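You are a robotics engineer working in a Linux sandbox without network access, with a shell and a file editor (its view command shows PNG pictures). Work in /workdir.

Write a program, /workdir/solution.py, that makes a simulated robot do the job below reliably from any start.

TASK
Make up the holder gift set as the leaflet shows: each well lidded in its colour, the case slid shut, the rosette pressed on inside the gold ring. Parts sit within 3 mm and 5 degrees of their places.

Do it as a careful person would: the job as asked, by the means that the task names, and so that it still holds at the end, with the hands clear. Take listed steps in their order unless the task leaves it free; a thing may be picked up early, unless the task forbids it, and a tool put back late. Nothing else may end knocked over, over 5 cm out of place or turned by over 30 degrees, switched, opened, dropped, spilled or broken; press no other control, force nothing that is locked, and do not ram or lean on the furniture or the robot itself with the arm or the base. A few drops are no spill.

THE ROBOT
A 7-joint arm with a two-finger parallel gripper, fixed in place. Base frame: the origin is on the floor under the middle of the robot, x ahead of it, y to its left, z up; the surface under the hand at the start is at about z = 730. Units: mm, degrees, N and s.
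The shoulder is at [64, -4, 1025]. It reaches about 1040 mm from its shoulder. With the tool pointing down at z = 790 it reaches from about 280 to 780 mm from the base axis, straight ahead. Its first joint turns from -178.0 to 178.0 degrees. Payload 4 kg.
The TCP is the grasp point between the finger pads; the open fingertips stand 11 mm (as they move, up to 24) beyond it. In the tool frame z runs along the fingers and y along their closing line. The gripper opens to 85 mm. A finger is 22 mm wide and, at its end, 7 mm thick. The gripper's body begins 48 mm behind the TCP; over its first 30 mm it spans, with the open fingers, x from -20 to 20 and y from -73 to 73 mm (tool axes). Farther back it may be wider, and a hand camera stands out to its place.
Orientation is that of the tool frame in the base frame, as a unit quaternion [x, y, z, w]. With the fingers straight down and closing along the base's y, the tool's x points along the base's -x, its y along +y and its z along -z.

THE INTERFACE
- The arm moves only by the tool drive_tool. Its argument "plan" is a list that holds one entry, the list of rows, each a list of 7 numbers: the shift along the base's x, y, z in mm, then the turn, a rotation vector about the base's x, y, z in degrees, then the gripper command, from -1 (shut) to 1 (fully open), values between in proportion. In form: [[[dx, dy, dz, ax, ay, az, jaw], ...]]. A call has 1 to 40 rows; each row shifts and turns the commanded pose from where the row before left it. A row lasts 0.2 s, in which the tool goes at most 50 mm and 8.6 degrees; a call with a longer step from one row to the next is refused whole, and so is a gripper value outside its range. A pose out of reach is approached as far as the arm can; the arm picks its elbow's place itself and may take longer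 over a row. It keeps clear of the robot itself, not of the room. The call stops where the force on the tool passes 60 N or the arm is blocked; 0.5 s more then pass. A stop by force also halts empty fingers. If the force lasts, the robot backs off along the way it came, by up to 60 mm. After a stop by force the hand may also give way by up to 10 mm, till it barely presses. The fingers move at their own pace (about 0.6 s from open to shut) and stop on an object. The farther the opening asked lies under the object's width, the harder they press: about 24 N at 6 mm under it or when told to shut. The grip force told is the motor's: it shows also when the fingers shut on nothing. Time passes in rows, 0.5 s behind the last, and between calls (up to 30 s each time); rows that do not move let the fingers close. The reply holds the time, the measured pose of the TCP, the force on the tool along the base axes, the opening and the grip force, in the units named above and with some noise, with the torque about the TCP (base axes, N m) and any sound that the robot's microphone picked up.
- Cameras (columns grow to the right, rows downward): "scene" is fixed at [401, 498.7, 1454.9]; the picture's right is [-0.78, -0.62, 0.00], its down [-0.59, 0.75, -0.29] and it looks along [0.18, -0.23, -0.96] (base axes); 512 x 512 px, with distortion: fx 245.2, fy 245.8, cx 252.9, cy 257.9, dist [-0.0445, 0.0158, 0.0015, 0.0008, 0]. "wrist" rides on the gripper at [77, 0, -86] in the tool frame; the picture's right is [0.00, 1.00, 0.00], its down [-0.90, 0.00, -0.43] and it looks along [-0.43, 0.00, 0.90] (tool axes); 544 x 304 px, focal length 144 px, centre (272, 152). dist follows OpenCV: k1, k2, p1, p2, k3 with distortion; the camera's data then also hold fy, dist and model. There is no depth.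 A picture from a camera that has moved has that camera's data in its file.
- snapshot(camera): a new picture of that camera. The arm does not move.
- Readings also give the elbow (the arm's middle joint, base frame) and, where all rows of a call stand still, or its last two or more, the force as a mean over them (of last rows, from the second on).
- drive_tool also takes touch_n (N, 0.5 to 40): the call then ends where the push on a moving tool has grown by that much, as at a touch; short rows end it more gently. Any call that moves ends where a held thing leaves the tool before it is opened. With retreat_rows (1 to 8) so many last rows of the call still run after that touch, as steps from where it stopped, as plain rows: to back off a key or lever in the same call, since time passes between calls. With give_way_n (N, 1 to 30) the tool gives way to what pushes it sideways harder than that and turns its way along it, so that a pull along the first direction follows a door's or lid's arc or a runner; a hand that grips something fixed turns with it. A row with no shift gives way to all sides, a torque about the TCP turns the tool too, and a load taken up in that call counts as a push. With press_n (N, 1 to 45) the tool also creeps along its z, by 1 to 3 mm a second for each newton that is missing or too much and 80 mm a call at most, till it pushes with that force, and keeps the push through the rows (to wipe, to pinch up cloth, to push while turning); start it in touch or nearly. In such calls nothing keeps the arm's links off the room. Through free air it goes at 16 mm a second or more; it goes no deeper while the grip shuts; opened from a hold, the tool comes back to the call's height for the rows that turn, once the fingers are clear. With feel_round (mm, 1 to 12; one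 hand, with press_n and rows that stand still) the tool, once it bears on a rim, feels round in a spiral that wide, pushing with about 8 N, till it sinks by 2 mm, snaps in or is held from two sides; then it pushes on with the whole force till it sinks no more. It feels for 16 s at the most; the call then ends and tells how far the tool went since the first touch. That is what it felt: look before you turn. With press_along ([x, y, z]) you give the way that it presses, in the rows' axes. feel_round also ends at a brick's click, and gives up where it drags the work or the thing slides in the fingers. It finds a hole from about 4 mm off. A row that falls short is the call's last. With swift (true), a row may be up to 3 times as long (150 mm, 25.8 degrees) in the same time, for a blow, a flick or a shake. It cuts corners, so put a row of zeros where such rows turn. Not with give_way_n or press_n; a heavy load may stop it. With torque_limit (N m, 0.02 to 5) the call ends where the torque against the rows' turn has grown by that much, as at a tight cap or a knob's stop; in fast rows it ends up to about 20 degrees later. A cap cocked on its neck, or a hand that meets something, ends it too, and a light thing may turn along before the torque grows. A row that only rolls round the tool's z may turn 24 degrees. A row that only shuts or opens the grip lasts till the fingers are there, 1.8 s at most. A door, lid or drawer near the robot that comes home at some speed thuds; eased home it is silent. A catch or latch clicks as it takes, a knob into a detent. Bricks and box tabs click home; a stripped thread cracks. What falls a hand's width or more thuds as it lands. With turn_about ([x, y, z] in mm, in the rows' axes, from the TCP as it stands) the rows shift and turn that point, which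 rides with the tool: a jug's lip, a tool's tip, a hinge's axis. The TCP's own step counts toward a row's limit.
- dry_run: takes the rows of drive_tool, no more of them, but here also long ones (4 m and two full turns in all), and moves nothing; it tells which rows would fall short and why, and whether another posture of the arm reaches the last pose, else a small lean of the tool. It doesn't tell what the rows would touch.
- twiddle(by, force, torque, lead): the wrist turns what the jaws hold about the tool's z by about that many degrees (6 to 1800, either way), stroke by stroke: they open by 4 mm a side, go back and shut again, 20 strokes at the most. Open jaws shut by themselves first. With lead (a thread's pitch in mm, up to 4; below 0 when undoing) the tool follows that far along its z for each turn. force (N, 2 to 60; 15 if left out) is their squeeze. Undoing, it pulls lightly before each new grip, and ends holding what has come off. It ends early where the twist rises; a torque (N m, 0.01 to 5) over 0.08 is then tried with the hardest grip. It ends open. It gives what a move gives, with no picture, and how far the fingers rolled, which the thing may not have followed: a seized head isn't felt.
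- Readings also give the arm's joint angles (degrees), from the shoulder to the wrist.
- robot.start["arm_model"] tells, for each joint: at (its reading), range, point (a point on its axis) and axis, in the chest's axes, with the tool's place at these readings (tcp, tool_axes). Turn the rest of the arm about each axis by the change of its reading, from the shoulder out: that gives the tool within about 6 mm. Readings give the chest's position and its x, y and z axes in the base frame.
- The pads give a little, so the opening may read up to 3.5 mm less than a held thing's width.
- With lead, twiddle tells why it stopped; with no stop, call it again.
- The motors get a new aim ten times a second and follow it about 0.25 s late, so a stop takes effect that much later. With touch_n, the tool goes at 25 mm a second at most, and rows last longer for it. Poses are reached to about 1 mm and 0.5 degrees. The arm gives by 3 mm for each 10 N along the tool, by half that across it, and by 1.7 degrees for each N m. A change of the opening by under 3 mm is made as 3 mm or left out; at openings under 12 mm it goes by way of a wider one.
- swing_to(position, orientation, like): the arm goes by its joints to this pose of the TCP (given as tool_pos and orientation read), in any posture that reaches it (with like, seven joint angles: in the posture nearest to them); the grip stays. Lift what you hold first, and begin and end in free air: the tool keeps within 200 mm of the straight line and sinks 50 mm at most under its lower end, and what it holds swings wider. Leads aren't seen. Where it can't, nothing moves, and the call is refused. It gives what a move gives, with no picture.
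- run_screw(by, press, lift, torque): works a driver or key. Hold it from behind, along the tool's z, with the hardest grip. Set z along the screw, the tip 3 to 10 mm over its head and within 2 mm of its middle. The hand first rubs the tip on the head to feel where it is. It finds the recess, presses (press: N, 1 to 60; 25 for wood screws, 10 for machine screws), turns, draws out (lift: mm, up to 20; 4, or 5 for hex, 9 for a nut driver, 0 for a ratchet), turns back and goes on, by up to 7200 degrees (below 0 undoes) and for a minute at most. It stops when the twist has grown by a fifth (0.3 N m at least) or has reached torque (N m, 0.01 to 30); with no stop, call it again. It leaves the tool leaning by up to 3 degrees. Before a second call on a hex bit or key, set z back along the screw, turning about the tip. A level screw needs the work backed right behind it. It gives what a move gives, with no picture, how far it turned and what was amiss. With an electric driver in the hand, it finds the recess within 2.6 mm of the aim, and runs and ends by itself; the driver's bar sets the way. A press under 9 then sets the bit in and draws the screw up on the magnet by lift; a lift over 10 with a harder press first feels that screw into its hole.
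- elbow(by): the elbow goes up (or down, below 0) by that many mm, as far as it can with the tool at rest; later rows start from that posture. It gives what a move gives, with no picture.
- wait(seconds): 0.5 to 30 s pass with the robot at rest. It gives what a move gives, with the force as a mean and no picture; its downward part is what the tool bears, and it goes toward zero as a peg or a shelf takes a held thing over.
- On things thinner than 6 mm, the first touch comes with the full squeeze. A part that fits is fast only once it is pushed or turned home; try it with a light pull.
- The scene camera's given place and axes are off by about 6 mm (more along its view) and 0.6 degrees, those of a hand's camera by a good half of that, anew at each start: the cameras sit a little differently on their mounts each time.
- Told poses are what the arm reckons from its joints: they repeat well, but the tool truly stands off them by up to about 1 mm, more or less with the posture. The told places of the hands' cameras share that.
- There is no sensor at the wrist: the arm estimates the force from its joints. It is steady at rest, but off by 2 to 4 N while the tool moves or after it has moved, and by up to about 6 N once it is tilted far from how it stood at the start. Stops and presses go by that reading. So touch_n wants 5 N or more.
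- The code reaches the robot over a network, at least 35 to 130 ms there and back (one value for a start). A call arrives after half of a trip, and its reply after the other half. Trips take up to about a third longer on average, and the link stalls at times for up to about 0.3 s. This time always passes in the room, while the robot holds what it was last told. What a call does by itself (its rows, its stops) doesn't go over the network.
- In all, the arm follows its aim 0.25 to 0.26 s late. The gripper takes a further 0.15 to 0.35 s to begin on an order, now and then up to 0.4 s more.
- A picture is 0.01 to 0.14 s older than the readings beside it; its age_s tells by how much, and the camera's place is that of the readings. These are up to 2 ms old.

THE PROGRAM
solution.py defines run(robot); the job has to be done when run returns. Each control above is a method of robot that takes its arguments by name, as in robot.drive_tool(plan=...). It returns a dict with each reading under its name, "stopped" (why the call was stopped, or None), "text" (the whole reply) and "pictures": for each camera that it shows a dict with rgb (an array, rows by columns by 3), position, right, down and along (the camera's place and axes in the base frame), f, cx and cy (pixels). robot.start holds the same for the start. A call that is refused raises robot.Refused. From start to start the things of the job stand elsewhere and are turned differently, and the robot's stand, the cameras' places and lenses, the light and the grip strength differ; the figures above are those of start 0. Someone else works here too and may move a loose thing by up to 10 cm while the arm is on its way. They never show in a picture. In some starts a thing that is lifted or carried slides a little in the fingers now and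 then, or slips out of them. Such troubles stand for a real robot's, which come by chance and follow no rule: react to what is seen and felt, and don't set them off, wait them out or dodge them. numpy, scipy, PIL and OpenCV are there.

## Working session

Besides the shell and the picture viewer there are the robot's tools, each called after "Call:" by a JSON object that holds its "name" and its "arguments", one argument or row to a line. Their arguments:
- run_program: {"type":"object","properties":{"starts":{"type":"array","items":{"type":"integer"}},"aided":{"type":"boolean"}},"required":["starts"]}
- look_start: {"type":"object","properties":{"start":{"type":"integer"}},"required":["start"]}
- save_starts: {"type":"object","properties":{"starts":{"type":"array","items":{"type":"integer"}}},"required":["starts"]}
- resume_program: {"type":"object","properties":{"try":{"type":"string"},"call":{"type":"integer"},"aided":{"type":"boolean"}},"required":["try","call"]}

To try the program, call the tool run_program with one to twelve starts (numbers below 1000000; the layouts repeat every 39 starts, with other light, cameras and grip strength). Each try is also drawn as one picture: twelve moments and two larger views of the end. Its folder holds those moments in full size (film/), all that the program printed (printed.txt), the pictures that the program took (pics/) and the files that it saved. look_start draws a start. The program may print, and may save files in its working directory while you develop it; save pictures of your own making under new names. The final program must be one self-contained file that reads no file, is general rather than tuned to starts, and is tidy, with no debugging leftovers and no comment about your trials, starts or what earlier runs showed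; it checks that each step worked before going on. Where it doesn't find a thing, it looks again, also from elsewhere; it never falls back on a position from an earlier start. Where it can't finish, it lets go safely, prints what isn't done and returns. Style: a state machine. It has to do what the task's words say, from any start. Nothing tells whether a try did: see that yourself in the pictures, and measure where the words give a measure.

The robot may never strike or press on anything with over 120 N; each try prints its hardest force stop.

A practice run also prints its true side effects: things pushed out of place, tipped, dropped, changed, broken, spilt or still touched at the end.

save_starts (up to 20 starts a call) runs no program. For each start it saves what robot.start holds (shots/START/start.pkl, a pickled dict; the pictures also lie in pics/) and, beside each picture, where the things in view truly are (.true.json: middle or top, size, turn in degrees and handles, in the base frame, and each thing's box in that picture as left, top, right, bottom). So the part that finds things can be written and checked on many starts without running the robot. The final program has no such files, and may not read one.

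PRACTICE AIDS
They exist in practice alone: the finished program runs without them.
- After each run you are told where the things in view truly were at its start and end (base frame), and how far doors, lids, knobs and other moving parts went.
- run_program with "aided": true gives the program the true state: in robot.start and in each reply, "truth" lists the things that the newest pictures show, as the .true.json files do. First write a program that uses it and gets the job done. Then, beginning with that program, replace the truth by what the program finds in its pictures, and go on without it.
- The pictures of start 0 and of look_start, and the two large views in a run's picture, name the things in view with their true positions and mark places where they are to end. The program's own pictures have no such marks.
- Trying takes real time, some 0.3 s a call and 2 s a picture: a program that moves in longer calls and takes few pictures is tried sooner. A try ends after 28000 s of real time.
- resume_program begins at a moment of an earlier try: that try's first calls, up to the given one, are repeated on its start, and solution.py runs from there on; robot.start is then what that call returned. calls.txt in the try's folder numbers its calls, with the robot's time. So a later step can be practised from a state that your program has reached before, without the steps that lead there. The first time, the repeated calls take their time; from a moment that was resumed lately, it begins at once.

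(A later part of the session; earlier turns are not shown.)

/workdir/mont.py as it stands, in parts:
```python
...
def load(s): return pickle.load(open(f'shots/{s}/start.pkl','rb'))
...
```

View /workdir/view/v.png

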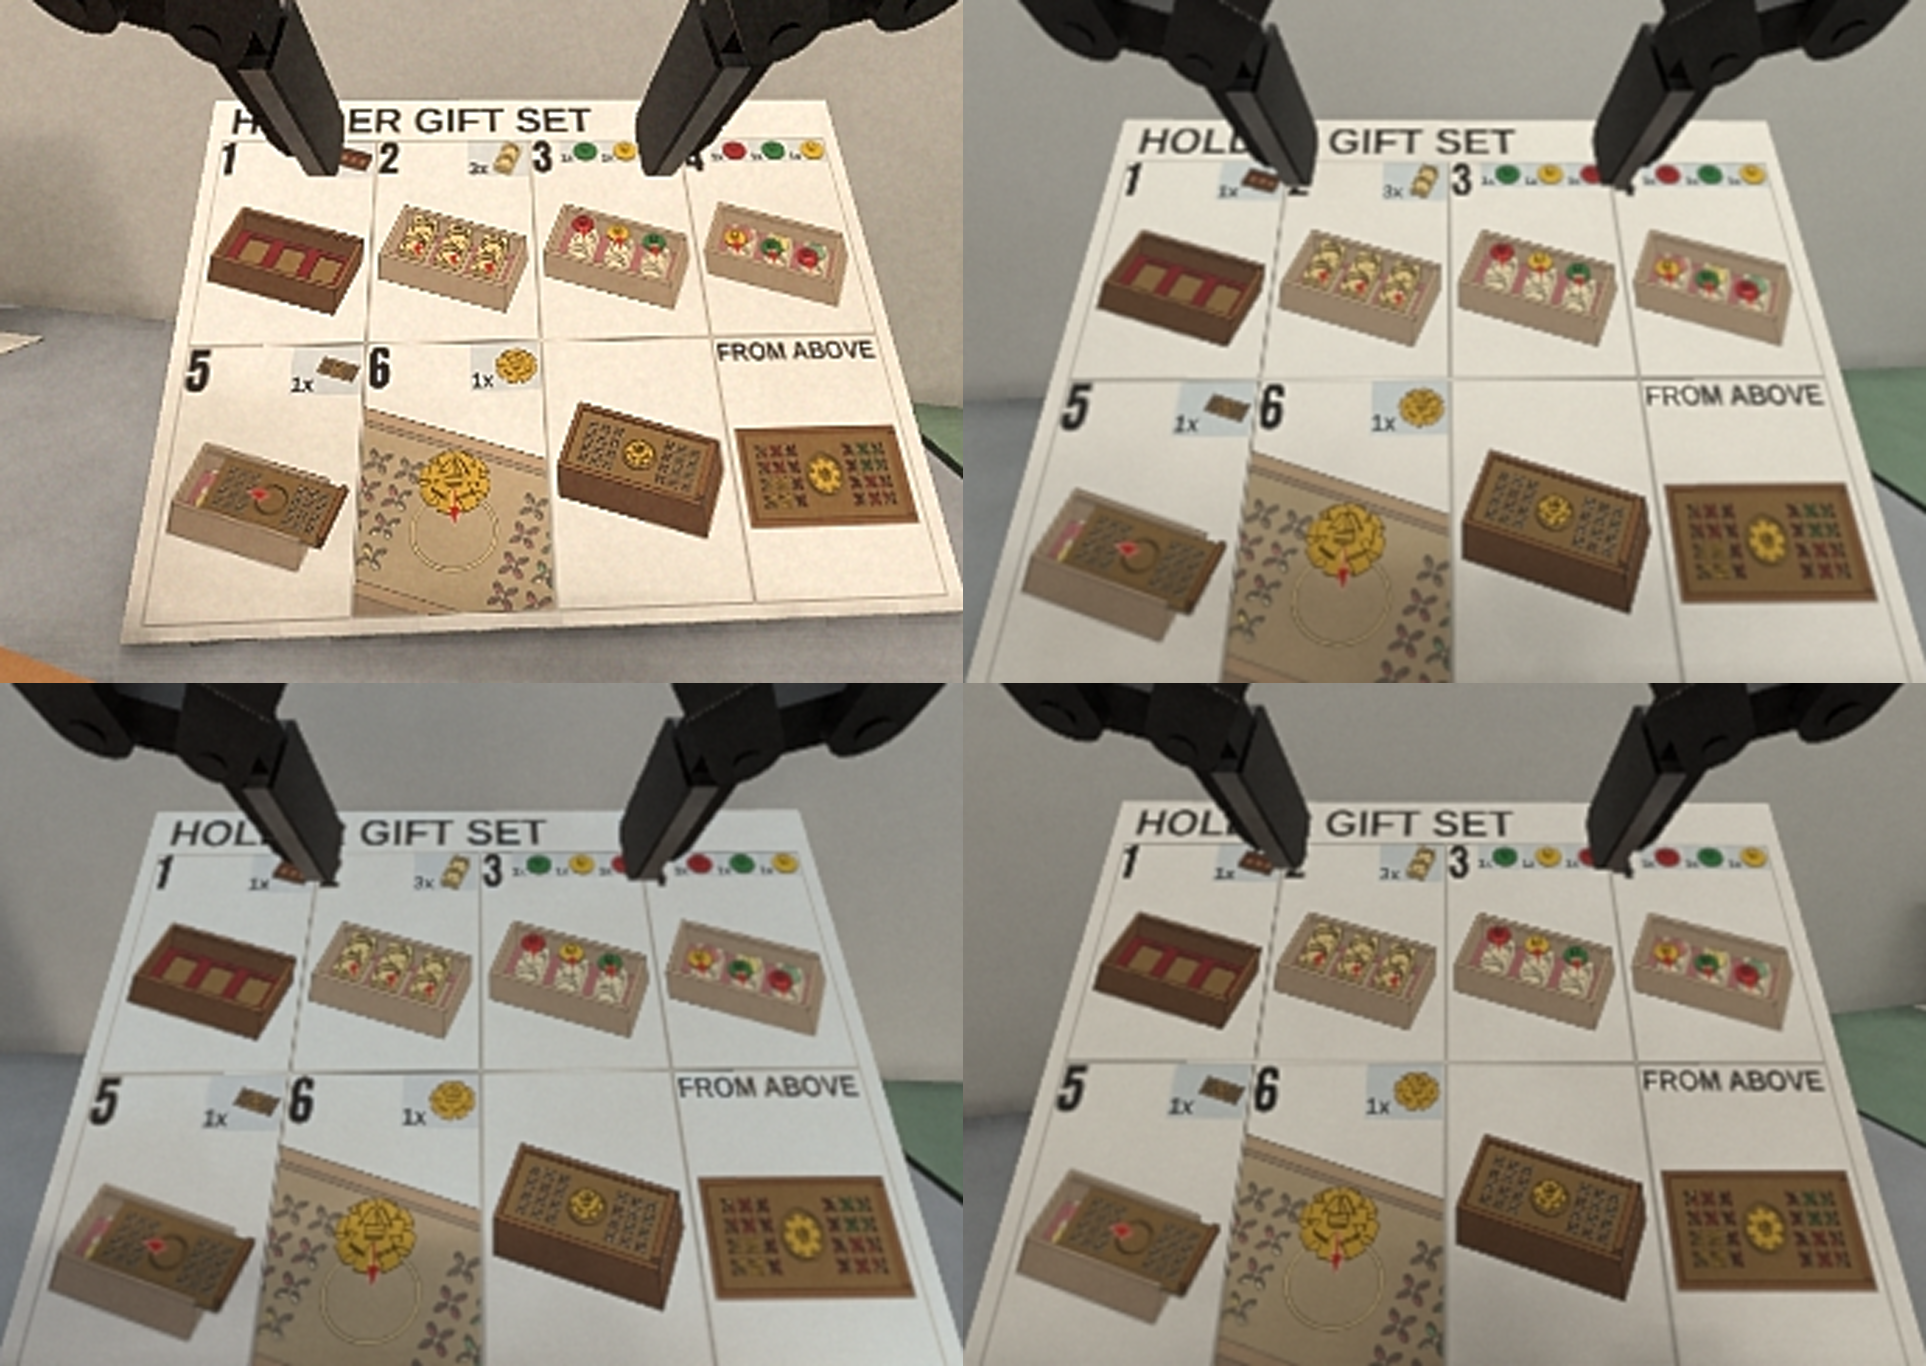

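View /workdir/view/v2.png

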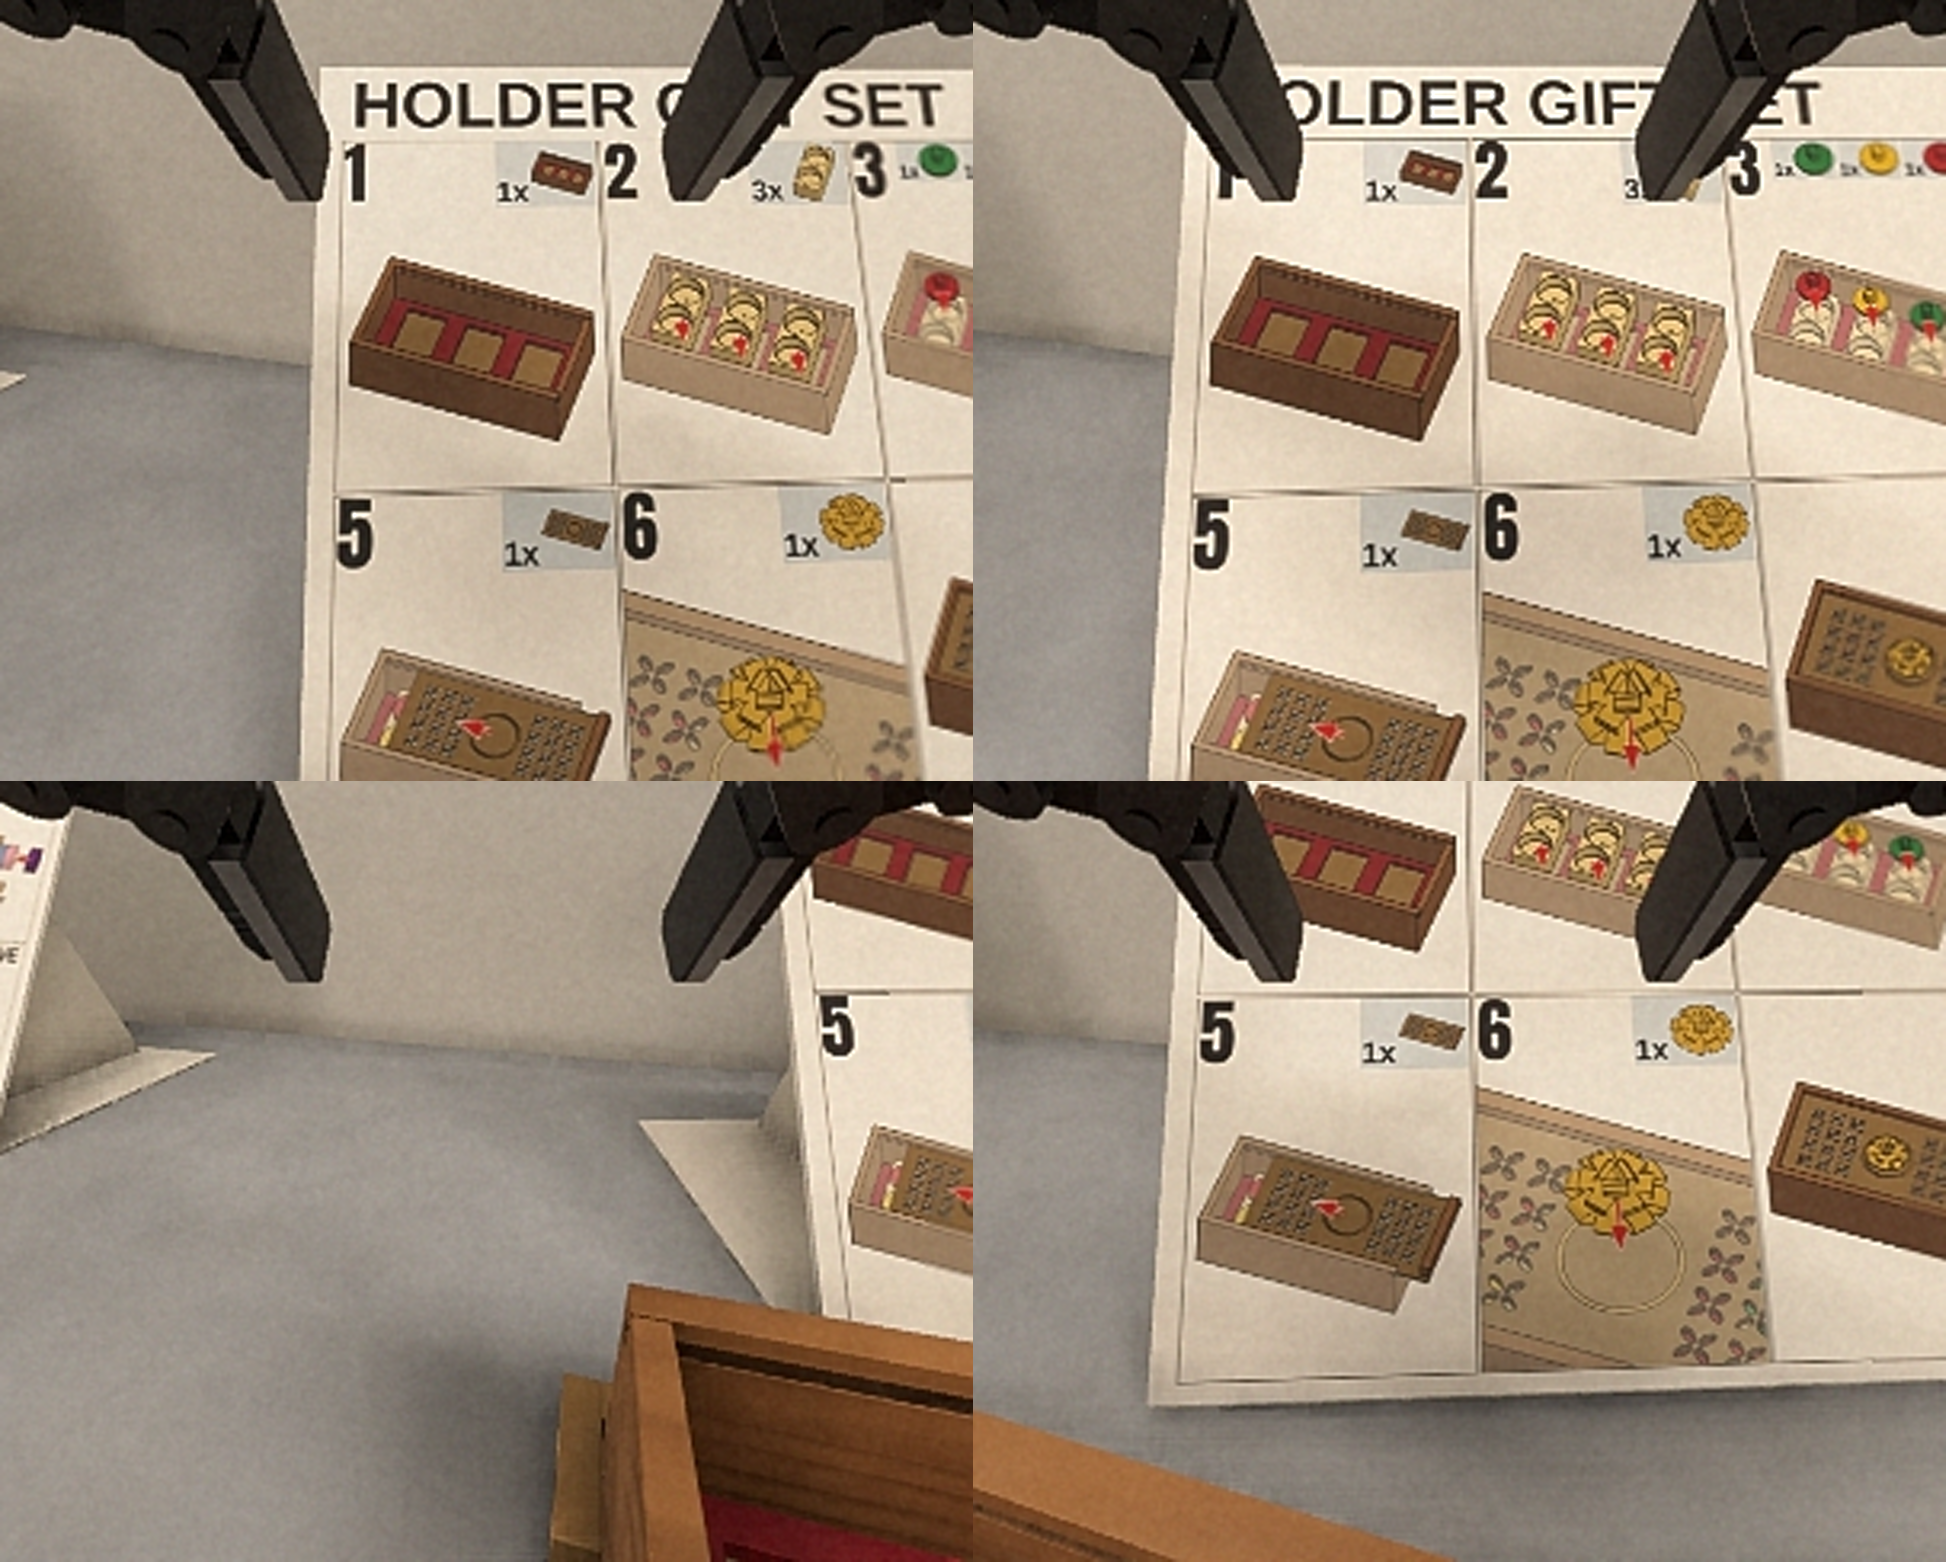

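View /workdir/runs/005_start0/film.png

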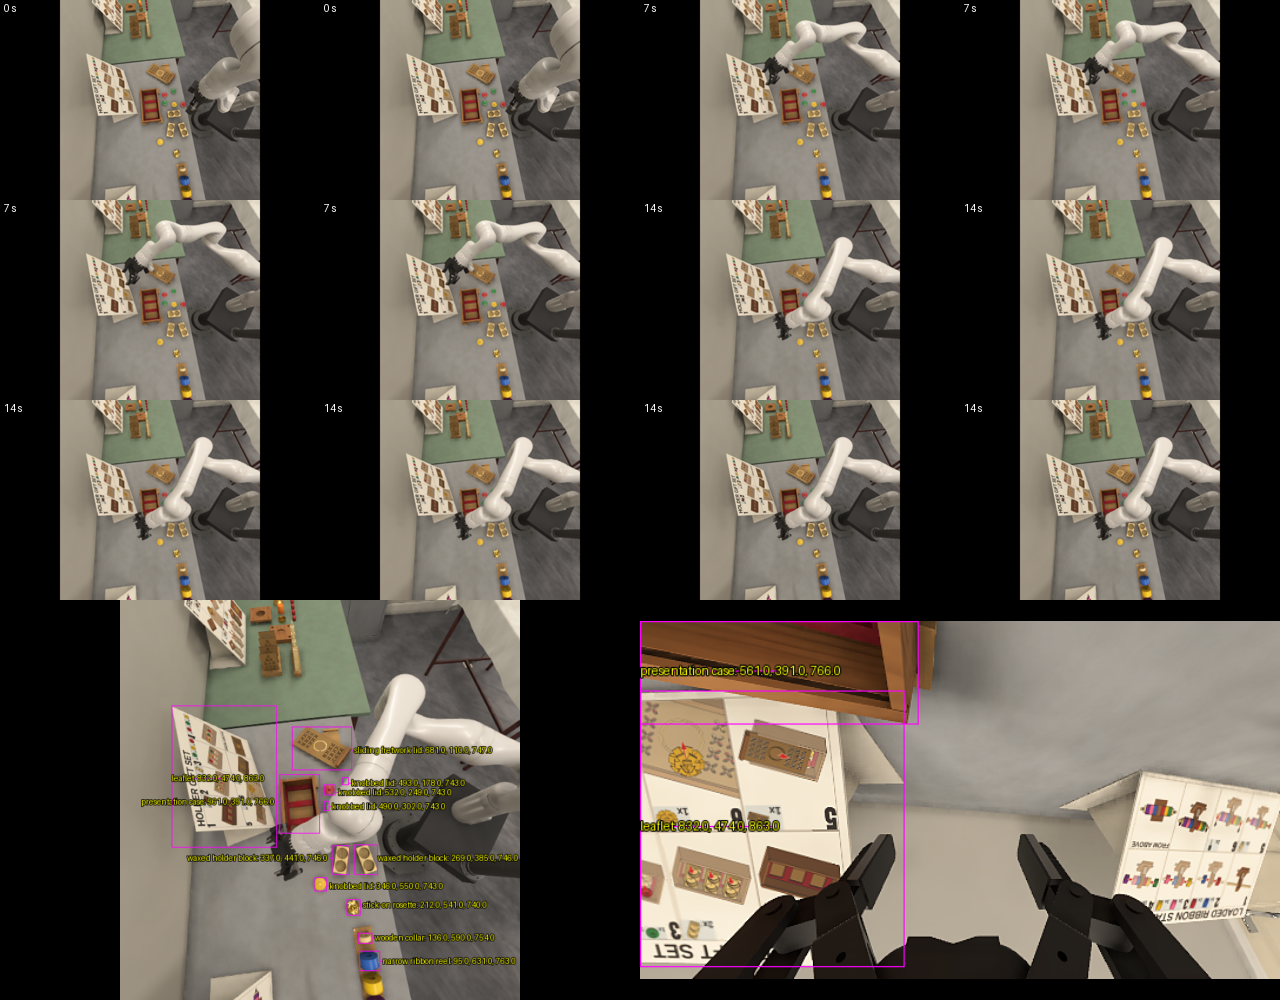

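```bash
cd /workdir; python3 - <<'E'
import pickle
for n in ['b','c','d0','d1','d2','d3']:
    r=pickle.load(open(f'runs/005_start0/{n}.pkl','rb')); print(n,r['tool_pos'],r['joint angles'],r['stopped'])
import json,numpy as np
# table frame: u along -45 (to the right), v along +45 (away)
U=np.array([1,-1])/2**.5; V=np.array([1,1])/2**.5
import collections
D=collections.defaultdict(list)
for s in range(39):
    t=json.load(open(f'shots/{s}/pics/000_scene.true.json'))['things']
    for th in t:
        c=np.array(th['centre'][:2]); D[th['name']].append((c@U,c@V,np.hypot(*c)))
for k,v in D.items():
    v=np.array(v); print(k,v.min(0).round(),v.max(0).round())
print(sorted(set((round(a),round(b)) for a,b,_ in D['presentation case'])))
for s in range(39):
    t=json.load(open(f'shots/{s}/pics/000_scene.true.json'))['things']
    th=[x for x in t if x['name'].startswith('sliding')][0]; c=np.array(th['centre'][:2])
    col=[x for x in t if x['name'].startswith('presen')]
    print(s, round(c@U),round(c@V), (th['yaw']+45+180)%360-180, th['tilt'], th['foot_top_z'], [(round(np.array(x['centre'][:2])@U),round(np.array(x['centre'][:2])@V)) for x in col])
E
```

```text
Traceback (most recent call last):
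  File "<stdin>", line 3, in <module>
KeyError: 'tool_pos'
```

```bash
cd /workdir; python3 - <<'E'
import pickle
r=pickle.load(open(f'runs/005_start0/c.pkl','rb')); print(r.keys(), r['text'],{k:v for k,v in r['pictures']['wrist'].items() if k!='rgb'})
import json,numpy as np
U=np.array([1,-1])/2**.5; V=np.array([1,1])/2**.5
import collections
D=collections.defaultdict(list)
for s in range(39):
    t=json.load(open(f'shots/{s}/pics/000_scene.true.json'))['things']
    for th in t:
        c=np.array(th['centre'][:2]); D[th['name']].append((c@U,c@V,np.hypot(*c)))
for k,v in D.items():
    v=np.array(v); print(k,v.min(0).round(),v.max(0).round())
print(sorted(set((round(a),round(b)) for a,b,_ in D['presentation case'])))
for s in range(39):
    t=json.load(open(f'shots/{s}/pics/000_scene.true.json'))['things']
    th=[x for x in t if x['name'].startswith('sliding')][0]; c=np.array(th['centre'][:2])
    col=[x for x in t if x['name'].startswith('presen')]
    print(s, round(c@U),round(c@V), (th['yaw']+45+180)%360-180, th['tilt'], th['foot_top_z'], [(round(np.array(x['centre'][:2])@U),round(np.array(x['centre'][:2])@V)) for x in col], pickle.load(open(f'shots/{s}/start.pkl','rb'))['joint angles'])
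E
```

```text
dict_keys(['stopped', 'text', 'taken', 'truth', 'pictures']) taken {'position': array([675. , 282. , 966.7]), 'right': array([-0.848,  0.53 ,  0.003]), 'down': array([0.1347, 0.2099, 0.9684]), 'along': array([ 0.5126,  0.8216, -0.2494]), 'f': 143.6, 'cx': 272.0, 'cy': 152.0, 'age_s': 0.024}
waxed holder block [-293.  349.  350.] [200. 849. 849.]
knobbed lid [-265.  318.  341.] [568. 869. 902.]
sliding fretwork lid [337. 385. 593.] [657. 648. 864.]
stick-on rosette [-235.  368.  370.] [ 83. 894. 897.]
presentation case [120. 573. 585.] [270. 723. 733.]
wooden collar [-371.  413.  468.] [-171.  563.  674.]
narrow ribbon reel [-495.  413.  498.] [-229.  563.  744.]
leaflet [206. 822. 848.] [266. 851. 892.]
stop peg [-518.  488.  643.] [-418.  538.  747.]
[(120, 573), (120, 623), (120, 673), (120, 723), (170, 623), (220, 573), (220, 623), (220, 672), (269, 623), (270, 573)]
0 404 559 -131.0 4 [730.0, 765.0] [(120, 673)] [45.6, 15.3, -0.5, 88.6, 0.1, 76.1, 133.9]
1 497 511 -91.0 6 [730.0, 767.0] [] [10.4, 21.3, 31.4, 79.6, -11.0, 82.2, -159.2]
2 497 472 138.0 8 [730.0, 767.0] [(120, 573)] [38.6, 14.2, -6.5, 81.6, 1.6, 84.3, 135.0]
3 477 631 127.0 5 [730.0, 769.0] [(120, 723)] [37.9, 26.0, -2.9, 71.0, 1.3, 83.0, 139.4]
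4 491 395 -178.0 5 [733.0, 773.0] [] [82.4, 19.6, -2.6, 80.6, 0.9, 79.8, 95.0]
5 552 467 -114.0 5 [730.0, 769.0] [] [15.5, 17.6, 36.3, 86.2, -10.5, 79.6, -158.7]
6 440 593 32.0 6 [730.0, 774.0] [(120, 723)] [-4.3, 19.2, -38.9, 93.7, 12.6, 71.5, 142.8]
7 569 484 -6.0 0 [742.0, 762.0] [(220, 623)] [-4.4, 30.9, -39.4, 67.5, 19.1, 87.7, 148.4]
8 453 544 83.0 1 [730.0, 756.0] [] [-44.3, 39.2, -92.3, 85.0, 39.4, 95.3, 135.7]
9 501 595 -108.0 4 [730.0, 766.0] [(120, 673)] [42.8, 14.3, -3.0, 82.9, 0.6, 82.8, 134.1]
10 486 426 174.0 0 [742.0, 762.0] [(170, 623)] [-2.8, 11.8, -40.4, 87.3, 7.6, 83.6, 142.2]
11 611 530 33.0 7 [730.0, 764.0] [(269, 623)] [1.3, 15.7, -32.3, 85.5, 8.5, 81.2, 145.9]
12 337 540 95.0 5 [730.0, 765.0] [] [69.2, 11.5, -0.5, 87.2, 0.1, 81.3, 110.3]
13 409 456 0.0 0 [742.0, 762.0] [(120, 623)] [60.2, 16.6, -3.2, 83.1, 0.9, 80.3, 116.6]
14 510 506 0.0 0 [742.0, 762.0] [] [76.6, 20.1, -1.9, 87.5, 0.7, 72.4, 101.3]
15 579 448 -5.0 6 [730.0, 777.0] [] [75.4, 6.3, -0.5, 91.9, 0.0, 81.8, 104.1]
16 460 456 0.0 0 [742.0, 762.0] [(170, 623)] [-43.7, 39.6, -92.6, 85.2, 39.7, 95.3, 134.7]
17 559 456 0.0 0 [742.0, 762.0] [] [120.2, -44.0, 80.6, 91.4, 43.5, 95.4, 142.0]
18 496 574 109.0 3 [730.0, 764.0] [(220, 672)] [57.5, 16.9, -0.1, 89.0, 0.0, 74.0, 122.3]
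19 510 456 0.0 0 [742.0, 762.0] [(220, 623)] [18.4, 29.7, 41.1, 84.0, -19.9, 73.7, -155.4]
20 407 432 90.0 2 [730.0, 757.0] [(120, 573)] [59.0, 15.6, 0.7, 81.5, -0.2, 82.8, 121.6]
21 605 385 10.0 5 [730.0, 772.0] [(220, 573)] [50.7, 28.0, -1.6, 78.3, 0.8, 73.6, 127.6]
22 542 528 -165.0 4 [730.0, 767.0] [(120, 673)] [15.8, 15.3, -25.8, 82.7, 6.6, 83.5, 138.4]
23 468 474 0.0 0 [742.0, 762.0] [(120, 673)] [10.6, 24.8, -28.6, 79.5, 11.8, 78.7, 140.8]
24 396 610 -73.0 6 [730.0, 768.0] [] [80.8, 19.3, 1.1, 83.7, -0.4, 76.9, 100.3]
25 518 543 154.0 7 [730.0, 765.0] [(170, 623)] [-28.7, 33.2, -65.0, 80.6, 29.9, 84.7, 144.8]
26 460 456 0.0 0 [742.0, 762.0] [(170, 623)] [30.3, 25.9, -9.4, 69.3, 4.1, 85.1, 140.9]
27 494 556 177.0 9 [730.0, 769.0] [] [-47.3, 37.0, -90.3, 83.1, 37.2, 95.7, 141.2]
28 510 407 0.0 0 [742.0, 762.0] [(220, 573)] [54.3, 10.3, -4.2, 88.8, 0.8, 80.9, 121.6]
29 588 633 -176.0 7 [730.0, 764.0] [] [9.2, 14.3, 32.4, 93.5, -7.8, 74.6, -155.5]
30 525 436 -70.0 4 [731.0, 765.0] [] [72.5, 19.9, -3.7, 88.3, 1.3, 71.9, 103.6]
31 486 542 71.0 6 [730.0, 767.0] [] [78.9, 21.5, -4.5, 89.0, 1.7, 69.6, 96.4]
32 494 515 -174.0 5 [733.0, 774.0] [(120, 673)] [44.3, 11.5, -2.8, 99.0, 0.6, 69.5, 132.9]
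33 597 412 14.0 0 [742.0, 762.0] [(270, 573)] [-7.7, 30.2, -43.6, 79.8, 20.7, 78.1, 143.8]
34 657 555 130.0 9 [730.0, 768.0] [] [69.6, 18.3, 0.6, 76.4, -0.2, 85.2, 111.0]
35 602 554 40.0 5 [730.0, 771.0] [] [50.8, 15.1, -2.0, 82.2, 0.5, 82.7, 127.1]
36 455 648 5.0 4 [730.0, 764.0] [] [76.0, 19.3, -4.8, 83.3, 1.7, 77.5, 99.2]
37 554 569 -163.0 9 [730.0, 768.0] [] [87.3, 8.1, -0.6, 91.5, 0.1, 80.4, 92.2]
38 545 394 20.0 0 [742.0, 762.0] [(220, 573)] [-36.9, 23.1, -62.6, 87.7, 20.6, 81.8, 153.1]
```

```bash
cd /workdir; python3 - <<'E'
import json,numpy as np,pickle
U=np.array([1,-1])/2**.5; V=np.array([1,1])/2**.5
S=np.array([60,0])
for s in range(39):
    t=json.load(open(f'shots/{s}/pics/000_scene.true.json'))['things']
    am=pickle.load(open(f'shots/{s}/start.pkl','rb'))
    out=[]
    for th in t:
        c=np.array(th['centre'][:2])-S; d=np.hypot(*c); az=np.degrees(np.arctan2(c[1],c[0]))
        if th['name'].startswith('slid'):
            y=np.radians(th['yaw']); c=c+113*np.array([np.cos(y),np.sin(y)]); d=np.hypot(*c); az=np.degrees(np.arctan2(c[1],c[0]))
            out.append(f"LIP d={d:.0f} rel={(th['yaw']-az+180)%360-180:.0f} tilt {th['tilt']}")
        elif th['name'][:4] in('waxe','knob','stic') and (d>690 or d<300):
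            out.append(f"{th['name'][:4]} d={d:.0f}"+(f" rel={(th['yaw']-az+90)%180-90:.0f}" if th['name'][0]=='w' else ''))
    print(s,am['arm_model']['point'][0],am['chest position'],out)
E
```

```text
0 [60.0, 0.0, -128.4] [0.1, -0.1, 1024.8] ['LIP d=518 rel=173 tilt 4']
1 [60.0, 0.0, -128.4] [0.1, -0.1, 1024.5] ['LIP d=576 rel=-129 tilt 6']
2 [60.0, 0.0, -128.4] [-0.1, -0.1, 1024.9] ['LIP d=626 rel=84 tilt 8']
3 [60.0, 0.0, -128.4] [0.1, -0.1, 1024.6] ['knob d=698', 'knob d=833', 'LIP d=771 rel=65 tilt 5', 'stic d=726']
4 [60.0, 0.0, -128.4] [0.1, -0.1, 1024.8] ['LIP d=483 rel=136 tilt 5']
5 [60.0, 0.0, -128.4] [0.0, -0.1, 1024.9] ['LIP d=565 rel=-149 tilt 5']
6 [60.0, 0.0, -128.4] [0.0, 0.1, 1024.8] ['LIP d=784 rel=-19 tilt 6']
7 [60.0, 0.0, -128.4] [-0.1, -0.0, 1024.9] ['knob d=706', 'LIP d=769 rel=-40 tilt 0', 'stic d=737']
8 [60.0, 0.0, -128.4] [-0.1, -0.0, 1024.6] ['LIP d=746 rel=28 tilt 1']
9 [60.0, 0.0, -128.4] [-0.0, -0.2, 1025.0] ['knob d=734', 'LIP d=614 rel=-154 tilt 4']
10 [60.0, 0.0, -128.4] [0.1, -0.0, 1024.9] ['knob d=775', 'LIP d=516 rel=124 tilt 0']
11 [60.0, 0.0, -128.4] [0.2, -0.0, 1024.7] ['LIP d=861 rel=-7 tilt 7']
12 [60.0, 0.0, -128.4] [-0.2, 0.1, 1024.7] ['LIP d=673 rel=30 tilt 5', 'stic d=692']
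13 [60.0, 0.0, -128.4] [0.2, -0.0, 1024.9] ['waxe d=720 rel=16', 'knob d=702', 'knob d=738', 'LIP d=634 rel=-41 tilt 0']
14 [60.0, 0.0, -128.4] [-0.1, 0.0, 1024.6] ['waxe d=714 rel=13', 'knob d=764', 'LIP d=743 rel=-39 tilt 0']
15 [60.0, 0.0, -128.4] [0.0, 0.0, 1024.8] ['LIP d=760 rel=-36 tilt 6']
16 [60.0, 0.0, -128.4] [0.1, 0.1, 1024.7] ['waxe d=755 rel=47', 'knob d=712', 'LIP d=673 rel=-38 tilt 0']
17 [60.0, 0.0, -128.4] [-0.1, -0.1, 1024.8] ['knob d=750', 'LIP d=754 rel=-33 tilt 0']
18 [60.0, 0.0, -128.4] [-0.1, 0.1, 1024.8] ['waxe d=808 rel=-78', 'LIP d=763 rel=52 tilt 3']
19 [60.0, 0.0, -128.4] [0.2, -0.3, 1024.9] ['knob d=780', 'LIP d=713 rel=-35 tilt 0', 'stic d=738']
20 [60.0, 0.0, -128.4] [-0.0, 0.0, 1024.7] ['LIP d=621 rel=36 tilt 2']
21 [60.0, 0.0, -128.4] [0.0, -0.2, 1024.6] ['LIP d=765 rel=-18 tilt 5']
22 [60.0, 0.0, -128.4] [-0.1, -0.1, 1024.6] ['LIP d=600 rel=146 tilt 4']
23 [60.0, 0.0, -128.4] [-0.1, 0.1, 1024.8] ['knob d=720', 'LIP d=690 rel=-39 tilt 0', 'stic d=703']
24 [60.0, 0.0, -128.4] [-0.0, -0.1, 1024.7] ['knob d=694', 'LIP d=600 rel=-123 tilt 6', 'stic d=771']
25 [60.0, 0.0, -128.4] [0.0, 0.2, 1024.8] ['LIP d=665 rel=98 tilt 7']
26 [60.0, 0.0, -128.4] [0.0, -0.0, 1025.0] ['waxe d=714 rel=34', 'LIP d=673 rel=-38 tilt 0']
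27 [60.0, 0.0, -128.4] [-0.0, 0.1, 1024.8] ['knob d=696', 'LIP d=621 rel=120 tilt 9', 'stic d=796']
28 [60.0, 0.0, -128.4] [-0.3, -0.0, 1024.7] ['LIP d=685 rel=-32 tilt 0']
29 [60.0, 0.0, -128.4] [-0.0, -0.0, 1024.8] ['waxe d=696 rel=81', 'knob d=845', 'LIP d=726 rel=131 tilt 7']
30 [60.0, 0.0, -128.4] [-0.1, 0.0, 1024.7] ['LIP d=595 rel=-99 tilt 4']
31 [60.0, 0.0, -128.4] [-0.1, 0.0, 1024.8] ['knob d=774', 'LIP d=774 rel=19 tilt 6', 'stic d=713']
32 [60.0, 0.0, -128.4] [0.0, 0.2, 1025.0] ['waxe d=729 rel=29', 'knob d=735', 'LIP d=572 rel=132 tilt 5']
33 [60.0, 0.0, -128.4] [-0.2, 0.1, 1024.7] ['LIP d=773 rel=-17 tilt 0']
34 [60.0, 0.0, -128.4] [-0.1, 0.1, 1024.7] ['knob d=717', 'LIP d=808 rel=82 tilt 9', 'stic d=742']
35 [60.0, 0.0, -128.4] [0.1, -0.1, 1024.7] ['LIP d=872 rel=-2 tilt 5', 'stic d=713']
36 [60.0, 0.0, -128.4] [0.0, -0.1, 1024.8] ['LIP d=809 rel=-45 tilt 4', 'stic d=860']
37 [60.0, 0.0, -128.4] [0.1, -0.1, 1024.9] ['waxe d=723 rel=-7', 'LIP d=637 rel=146 tilt 9']
38 [60.0, 0.0, -128.4] [-0.3, -0.1, 1024.9] ['knob d=714', 'LIP d=723 rel=-13 tilt 0']
```

```bash
cd /workdir; cat > lib0.py <<'E'
import numpy as np, cv2, pickle
from scipy.spatial.transform import Rotation as Rot
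U=np.array([1,-1,0])/2**.5; V=np.array([1,1,0])/2**.5; Z=np.array([0,0,1.])

def tool_R(psi, pitch=0.0):
    """psi: direction in which the camera stands from the tool axis; pitch>0: tips point that way."""
    base = np.array([[1., 0, 0], [0, -1, 0], [0, 0, -1]])
    return Rot.from_euler('z', psi, degrees=True).as_matrix() @ Rot.from_euler('y', -pitch, degrees=True).as_matrix() @ base

class Arm:
    def __init__(s, robot):
        s.r = robot; s.last = robot.start; s.jaw = 1.0; s.sync(); s.log=[]
    def sync(s):
        s.p = np.array(s.last['tool_pos'], float); s.R = Rot.from_quat(s.last['orientation']).as_matrix()
    def swing(s,p,R,like=None):
        kw={} if like is None else dict(like=list(map(float,like)))
        s.last=s.r.swing_to(position=list(map(float,p)),orientation=list(map(float,Rot.from_matrix(R).as_quat())),**kw); s.sync()
        return s.last
    def go(s, p=None, R=None, jaw=None, step=40, **kw):
        p = s.p if p is None else np.array(p, float); R = s.R if R is None else R
        if jaw is not None: s.jaw = jaw
        d = p - s.p; rv = Rot.from_matrix(R @ s.R.T).as_rotvec(degrees=True)
        n = max(1, int(np.ceil(max(np.linalg.norm(d) / step, np.linalg.norm(rv) / 8))))
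        rows = [list(map(float, np.r_[d / n, rv / n, s.jaw]))] * n
        for k in range(0, n, 40):
            s.last = s.r.drive_tool(plan=[rows[k:k + 40]], **kw)
        s.p, s.R = p, R
        e=np.array(s.last['tool_pos'])-p; er=Rot.from_matrix(Rot.from_quat(s.last['orientation']).as_matrix()@R.T).as_rotvec(degrees=True)
        print('go',p.round(1),'err',e.round(1),er.round(2),'q',s.last['joint angles'],'F',s.last['wrist_force'],s.last['stopped'] or '')
        if s.last['stopped'] or np.linalg.norm(e)>4 or np.linalg.norm(er)>2: print('STOP', s.last['text']); s.sync()
        return s.last
    def snap(s, name, cam='wrist'):
        r = s.r.snapshot(camera=cam); r['pose']={k:v for k,v in s.last.items() if k!='pictures'}
        pickle.dump(r, open(f'{name}.pkl', 'wb'))
        return r
CAM = np.array([77., 0, -86])
def look(target, dist, psi, pitch=0):
    R=tool_R(psi,pitch); d=R@np.array([-0.58,0,0.81])
    return np.array(target)-d*dist-R@CAM, R
E
cat lib0.py > solution.py; cat >> solution.py <<'E'

def run(robot):
    a = Arm(robot)
    T=robot.start['truth']
    get=lambda n:[t for t in T if t['name'].startswith(n)]
    r=a.swing([450,300,1000], tool_R(45), like=[37,20,0,85,0,75,-10]); print(r['text'])
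    T=a.snap('o0')['truth']
    case=np.array(get('pres')[0]['centre']); L=get('slid')[0]; lid=np.array(L['centre'])
    k=0
    for psi in [45,-45,135]:
        a.go([case[0],case[1],930],tool_R(psi)); a.snap(f'c{k}'); k+=1
    for psi in [135,45,-45]:
        a.go([case[0],case[1],840],tool_R(psi)); a.snap(f'c{k}'); k+=1
    a.go(case+U*130+Z*70,tool_R(-45)); a.snap(f'c{k}'); k+=1
    a.go(case+U*175+Z*40,tool_R(-45,-30)); a.snap(f'c{k}'); k+=1
    a.go(case+U*150-V*20+Z*70,tool_R(-90,-15)); a.snap(f'c{k}'); k+=1
    k=0
    for psi in [-45,45,135]:
        a.go([lid[0],lid[1],860],tool_R(psi)); a.snap(f'l{k}'); k+=1
    for psi in [135,45,-45,-110]:
        a.go(lid+U*110+Z*50,tool_R(psi)); a.snap(f'l{k}'); k+=1
    a.go(lid+U*110-V*80+Z*40,tool_R(-135,-30)); a.snap(f'l{k}'); k+=1
    a.go(lid-U*110-V*80+Z*50,tool_R(-135,-30)); a.snap(f'l{k}'); k+=1
    a.go(a.p+Z*100,tool_R(-45))
    k=0
    for n in ['waxe','knob','stic']:
        t=min(get(n),key=lambda t:np.hypot(*t['centre'][:2])); c=np.array(t['centre'])
        a.go(c+Z*120,tool_R(45))
        a.go(c+Z*45-V*30,tool_R(45)); a.snap(f'p{k}'); k+=1
        a.go(c+Z*45+V*20,tool_R(45,-25)); a.snap(f'p{k}'); k+=1
        a.go(c+Z*120,tool_R(45))
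E
```

```text
(no output)
```

Call:
{"name": "run_program", "arguments": {
  "starts": [13],
  "aided": true
}}

```text
start 13: the program ran to its end; ended at 74 s after 57 calls; force stops 0; side effects: none; picture: runs/006_start13/film.png
truly, at the start (base frame, mm): waxed holder block middle [264.0, 434.0, 746.0], turned 52.0 degrees; waxed holder block middle [296.0, 343.0, 746.0], turned 52.0 degrees; waxed holder block middle [386.0, 642.0, 746.0], turned 79.0 degrees; knobbed lid middle [355.0, 283.0, 743.0], turned -148.0 degrees; knobbed lid middle [388.0, 449.0, 743.0], turned 42.0 degrees; knobbed lid middle [485.0, 211.0, 743.0], turned -70.0 degrees; knobbed lid middle [186.0, 514.0, 743.0], turned 50.0 degrees; knobbed lid middle [469.0, 571.0, 743.0], turned 27.0 degrees; knobbed lid middle [753.0, 253.0, 743.0], turned -7.0 degrees; sliding fretwork lid middle [612.0, 33.0, 752.0], turned -45.0 degrees; stick-on rosette middle [335.0, 498.0, 740.0], turned -45.0 degrees; wooden collar middle [100.0, 554.0, 754.0], turned -49.0 degrees; presentation case middle [525.0, 356.0, 766.0], turned -45.0 degrees; narrow ribbon reel middle [59.0, 595.0, 763.0], turned 130.0 degrees
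truly, at the end (base frame, mm): waxed holder block middle [264.0, 434.0, 746.0], turned 52.0 degrees; waxed holder block middle [246.0, 317.0, 746.0], turned 50.0 degrees; waxed holder block middle [386.0, 642.0, 746.0], turned 79.0 degrees; knobbed lid middle [355.0, 283.0, 743.0], turned -148.0 degrees; knobbed lid middle [388.0, 449.0, 743.0], turned 42.0 degrees; knobbed lid middle [485.0, 211.0, 743.0], turned -70.0 degrees; knobbed lid middle [186.0, 514.0, 743.0], turned 50.0 degrees; knobbed lid middle [469.0, 571.0, 743.0], turned 27.0 degrees; knobbed lid middle [753.0, 253.0, 743.0], turned -7.0 degrees; sliding fretwork lid middle [612.0, 33.0, 752.0], turned -45.0 degrees; stick-on rosette middle [335.0, 498.0, 740.0], turned -45.0 degrees; presentation case middle [525.0, 356.0, 766.0], turned -45.0 degrees; wooden collar middle [100.0, 554.0, 754.0], turned -49.0 degrees; narrow ribbon reel middle [59.0, 595.0, 763.0], turned 130.0 degrees; narrow ribbon reel middle [18.0, 636.0, 763.0], turned 130.0 degrees; leaflet middle [739.0, 529.0, 863.0], turned -48.0 degrees
8.5, 24.7, 61.4, 113.8] F [-0.5, 1.0, 0.7] 
go [689.8 -44.8 802. ] err [0.  0.8 1.2] [ 0.06 -0.15 -0.03] q [-15.8, 59.9, -28.4, 60.1, 26.8, 65.6, 124.0] F [0.2, -2.0, -0.3] 
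go [689.8 -44.8 802. ] err [-0.3 -0.5  0.3] [-0.17 -0.19  0.18] q [-7.8, 57.0, -8.4, 60.6, 8.1, 62.7, 44.7] F [0.1, -2.1, 0.9] 
go [689.8 -44.8 802. ] err [-0.6  0.5  0.3] [-0.06  0.15  0.08] q [1.2, 56.9, 12.2, 60.8, -11.3, 63.5, -34.2] F [0.4, -1.8, 2.3] 
go [689.8 -44.8 802. ] err [-0.3  0.6  0.2] [0.35 0.1  0.3 ] q [7.0, 58.2, 26.3, 61.2, -24.7, 65.7, -91.4] F [0.6, -1.7, 0.5] 
go [ 633.2 -101.4  792. ] err [-0.4  1.3  0. ] [ 0.29 -0.03  0.37] q [-20.2, 48.2, 7.2, 93.3, -55.5, 42.2, -66.5] F [-0.1, -1.1, 0.8] 
go [477.6  54.2 802. ] err [-0.2  0.3  0.5] [ 0.22 -0.06  0.24] q [-17.1, 34.4, -8.7, 131.4, -98.9, 20.0, -27.7] F [1.5, -2.6, -0.9] 
go [477.6  54.2 902. ] err [ 0.4  0.1 -0.3] [-0.02  0.26  0.44] q [16.0, 24.8, 12.1, 104.0, -6.4, 52.0, -45.6] F [0.4, -2.1, -0.2] 
go [296. 343. 866.] err [-0.3  0.6 -0.9] [-0.17 -0.19  0.39] q [45.2, 28.7, -14.5, 107.1, 9.9, 45.4, -19.5] F [0.6, -1.3, -0.7] 
go [274.8 321.8 791. ] err [ 0.5 -0.5 -0.9] [-0.11 -0.04  0.28] q [47.9, 34.6, -11.3, 116.8, 13.2, 29.8, -23.5] F [-1.8, -1.2, 0.5] 
go [310.1 357.1 791. ] err [ 0.3  0.4 -0.2] [-0.12  0.1   0.31] q [44.9, 53.6, -14.3, 79.3, 7.3, 73.2, -14.4] F [-1.1, -0.4, 2.5] 
go [296. 343. 866.] err [ 0.1 -0.5  0.1] [-0.13  0.32  0.18] q [44.3, 28.7, -15.1, 106.9, 9.9, 45.9, -19.4] F [0.6, -1.1, 1.2] 
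go [355. 283. 863.] err [ 0.5  0.2 -0.2] [0.21 0.09 0.18] q [32.7, 28.2, -14.9, 108.7, 9.7, 44.2, -7.7] F [-1.3, -0.2, 1.5] 
go [333.8 261.8 788. ] err [ 0.8 -0.1 -0.1] [0.11 0.04 0.18] q [35.1, 34.4, -11.4, 118.3, 13.4, 28.5, -11.3] F [0.9, -2.9, 0.0] 
go [369.1 297.1 788. ] err [-0.   0.5  0.2] [ 0.2  -0.15  0.14] q [38.4, 52.5, -10.4, 81.3, 8.1, 71.9, -5.6] F [0.7, -0.3, -0.1] 
go [355. 283. 863.] err [0.2 0.1 0.1] [-0.17 -0.19  0.18] q [34.7, 27.9, -12.5, 108.8, 8.7, 44.3, -6.9] F [-1.0, -1.6, 1.6] 
go [335. 498. 860.] err [ 0.6 -0.5 -0.1] [-0.62 -0.01  0.03] q [55.2, 45.6, -11.1, 74.0, 9.2, 61.7, -22.3] F [0.0, -1.8, 1.5] 
go [313.8 476.8 785. ] err [0.4 0.6 0.3] [-0.26  0.02  0.18] q [56.1, 48.4, -10.1, 84.7, 10.4, 48.0, -24.6] F [-1.1, -2.0, 0.2] 
go [349.1 512.1 785. ] err [ 0.1 -0.  -0.5] [-0.2  -0.05  0.23] q [56.0, 76.2, -8.8, 25.6, 2.5, 102.9, -14.9] F [-0.7, -0.4, 0.9] 
go [335. 498. 860.] err [0.4 0.3 0.7] [-0.17 -0.19  0.18] q [56.8, 45.1, -8.0, 74.5, 6.7, 60.9, -20.6] F [0.3, -0.8, 1.3]
```

```bash
cd /workdir; cat > vw.py <<'E'
import pickle,cv2,numpy as np,sys
def L(run,n): return pickle.load(open(f'runs/{run}/{n}.pkl','rb'))
def sheet(run,names,cols=2,sc=1.8,crop=None,out='view/v.png'):
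    ims=[]
    for n in names:
        r=L(run,n); p=list(r['pictures'].values())[0]['rgb']
        if crop: p=p[crop[1]:crop[3],crop[0]:crop[2]]
        p=cv2.resize(p,None,fx=sc,fy=sc,interpolation=cv2.INTER_CUBIC)
        cv2.putText(p,n,(5,20),0,0.7,(0,255,255),2); ims.append(p)
    while len(ims)%cols: ims.append(ims[0]*0)
    cv2.imwrite(out,np.vstack([np.hstack(ims[i:i+cols]) for i in range(0,len(ims),cols)])[...,::-1])
E
python3 -c "
from vw import *
sheet('006_start13',['c0','c1','c4','c6','c7','c8'])
sheet('006_start13',['l1','l4','l5','l6','l7','l8'],out='view/v2.png')
"
```

```text
(no output)
```

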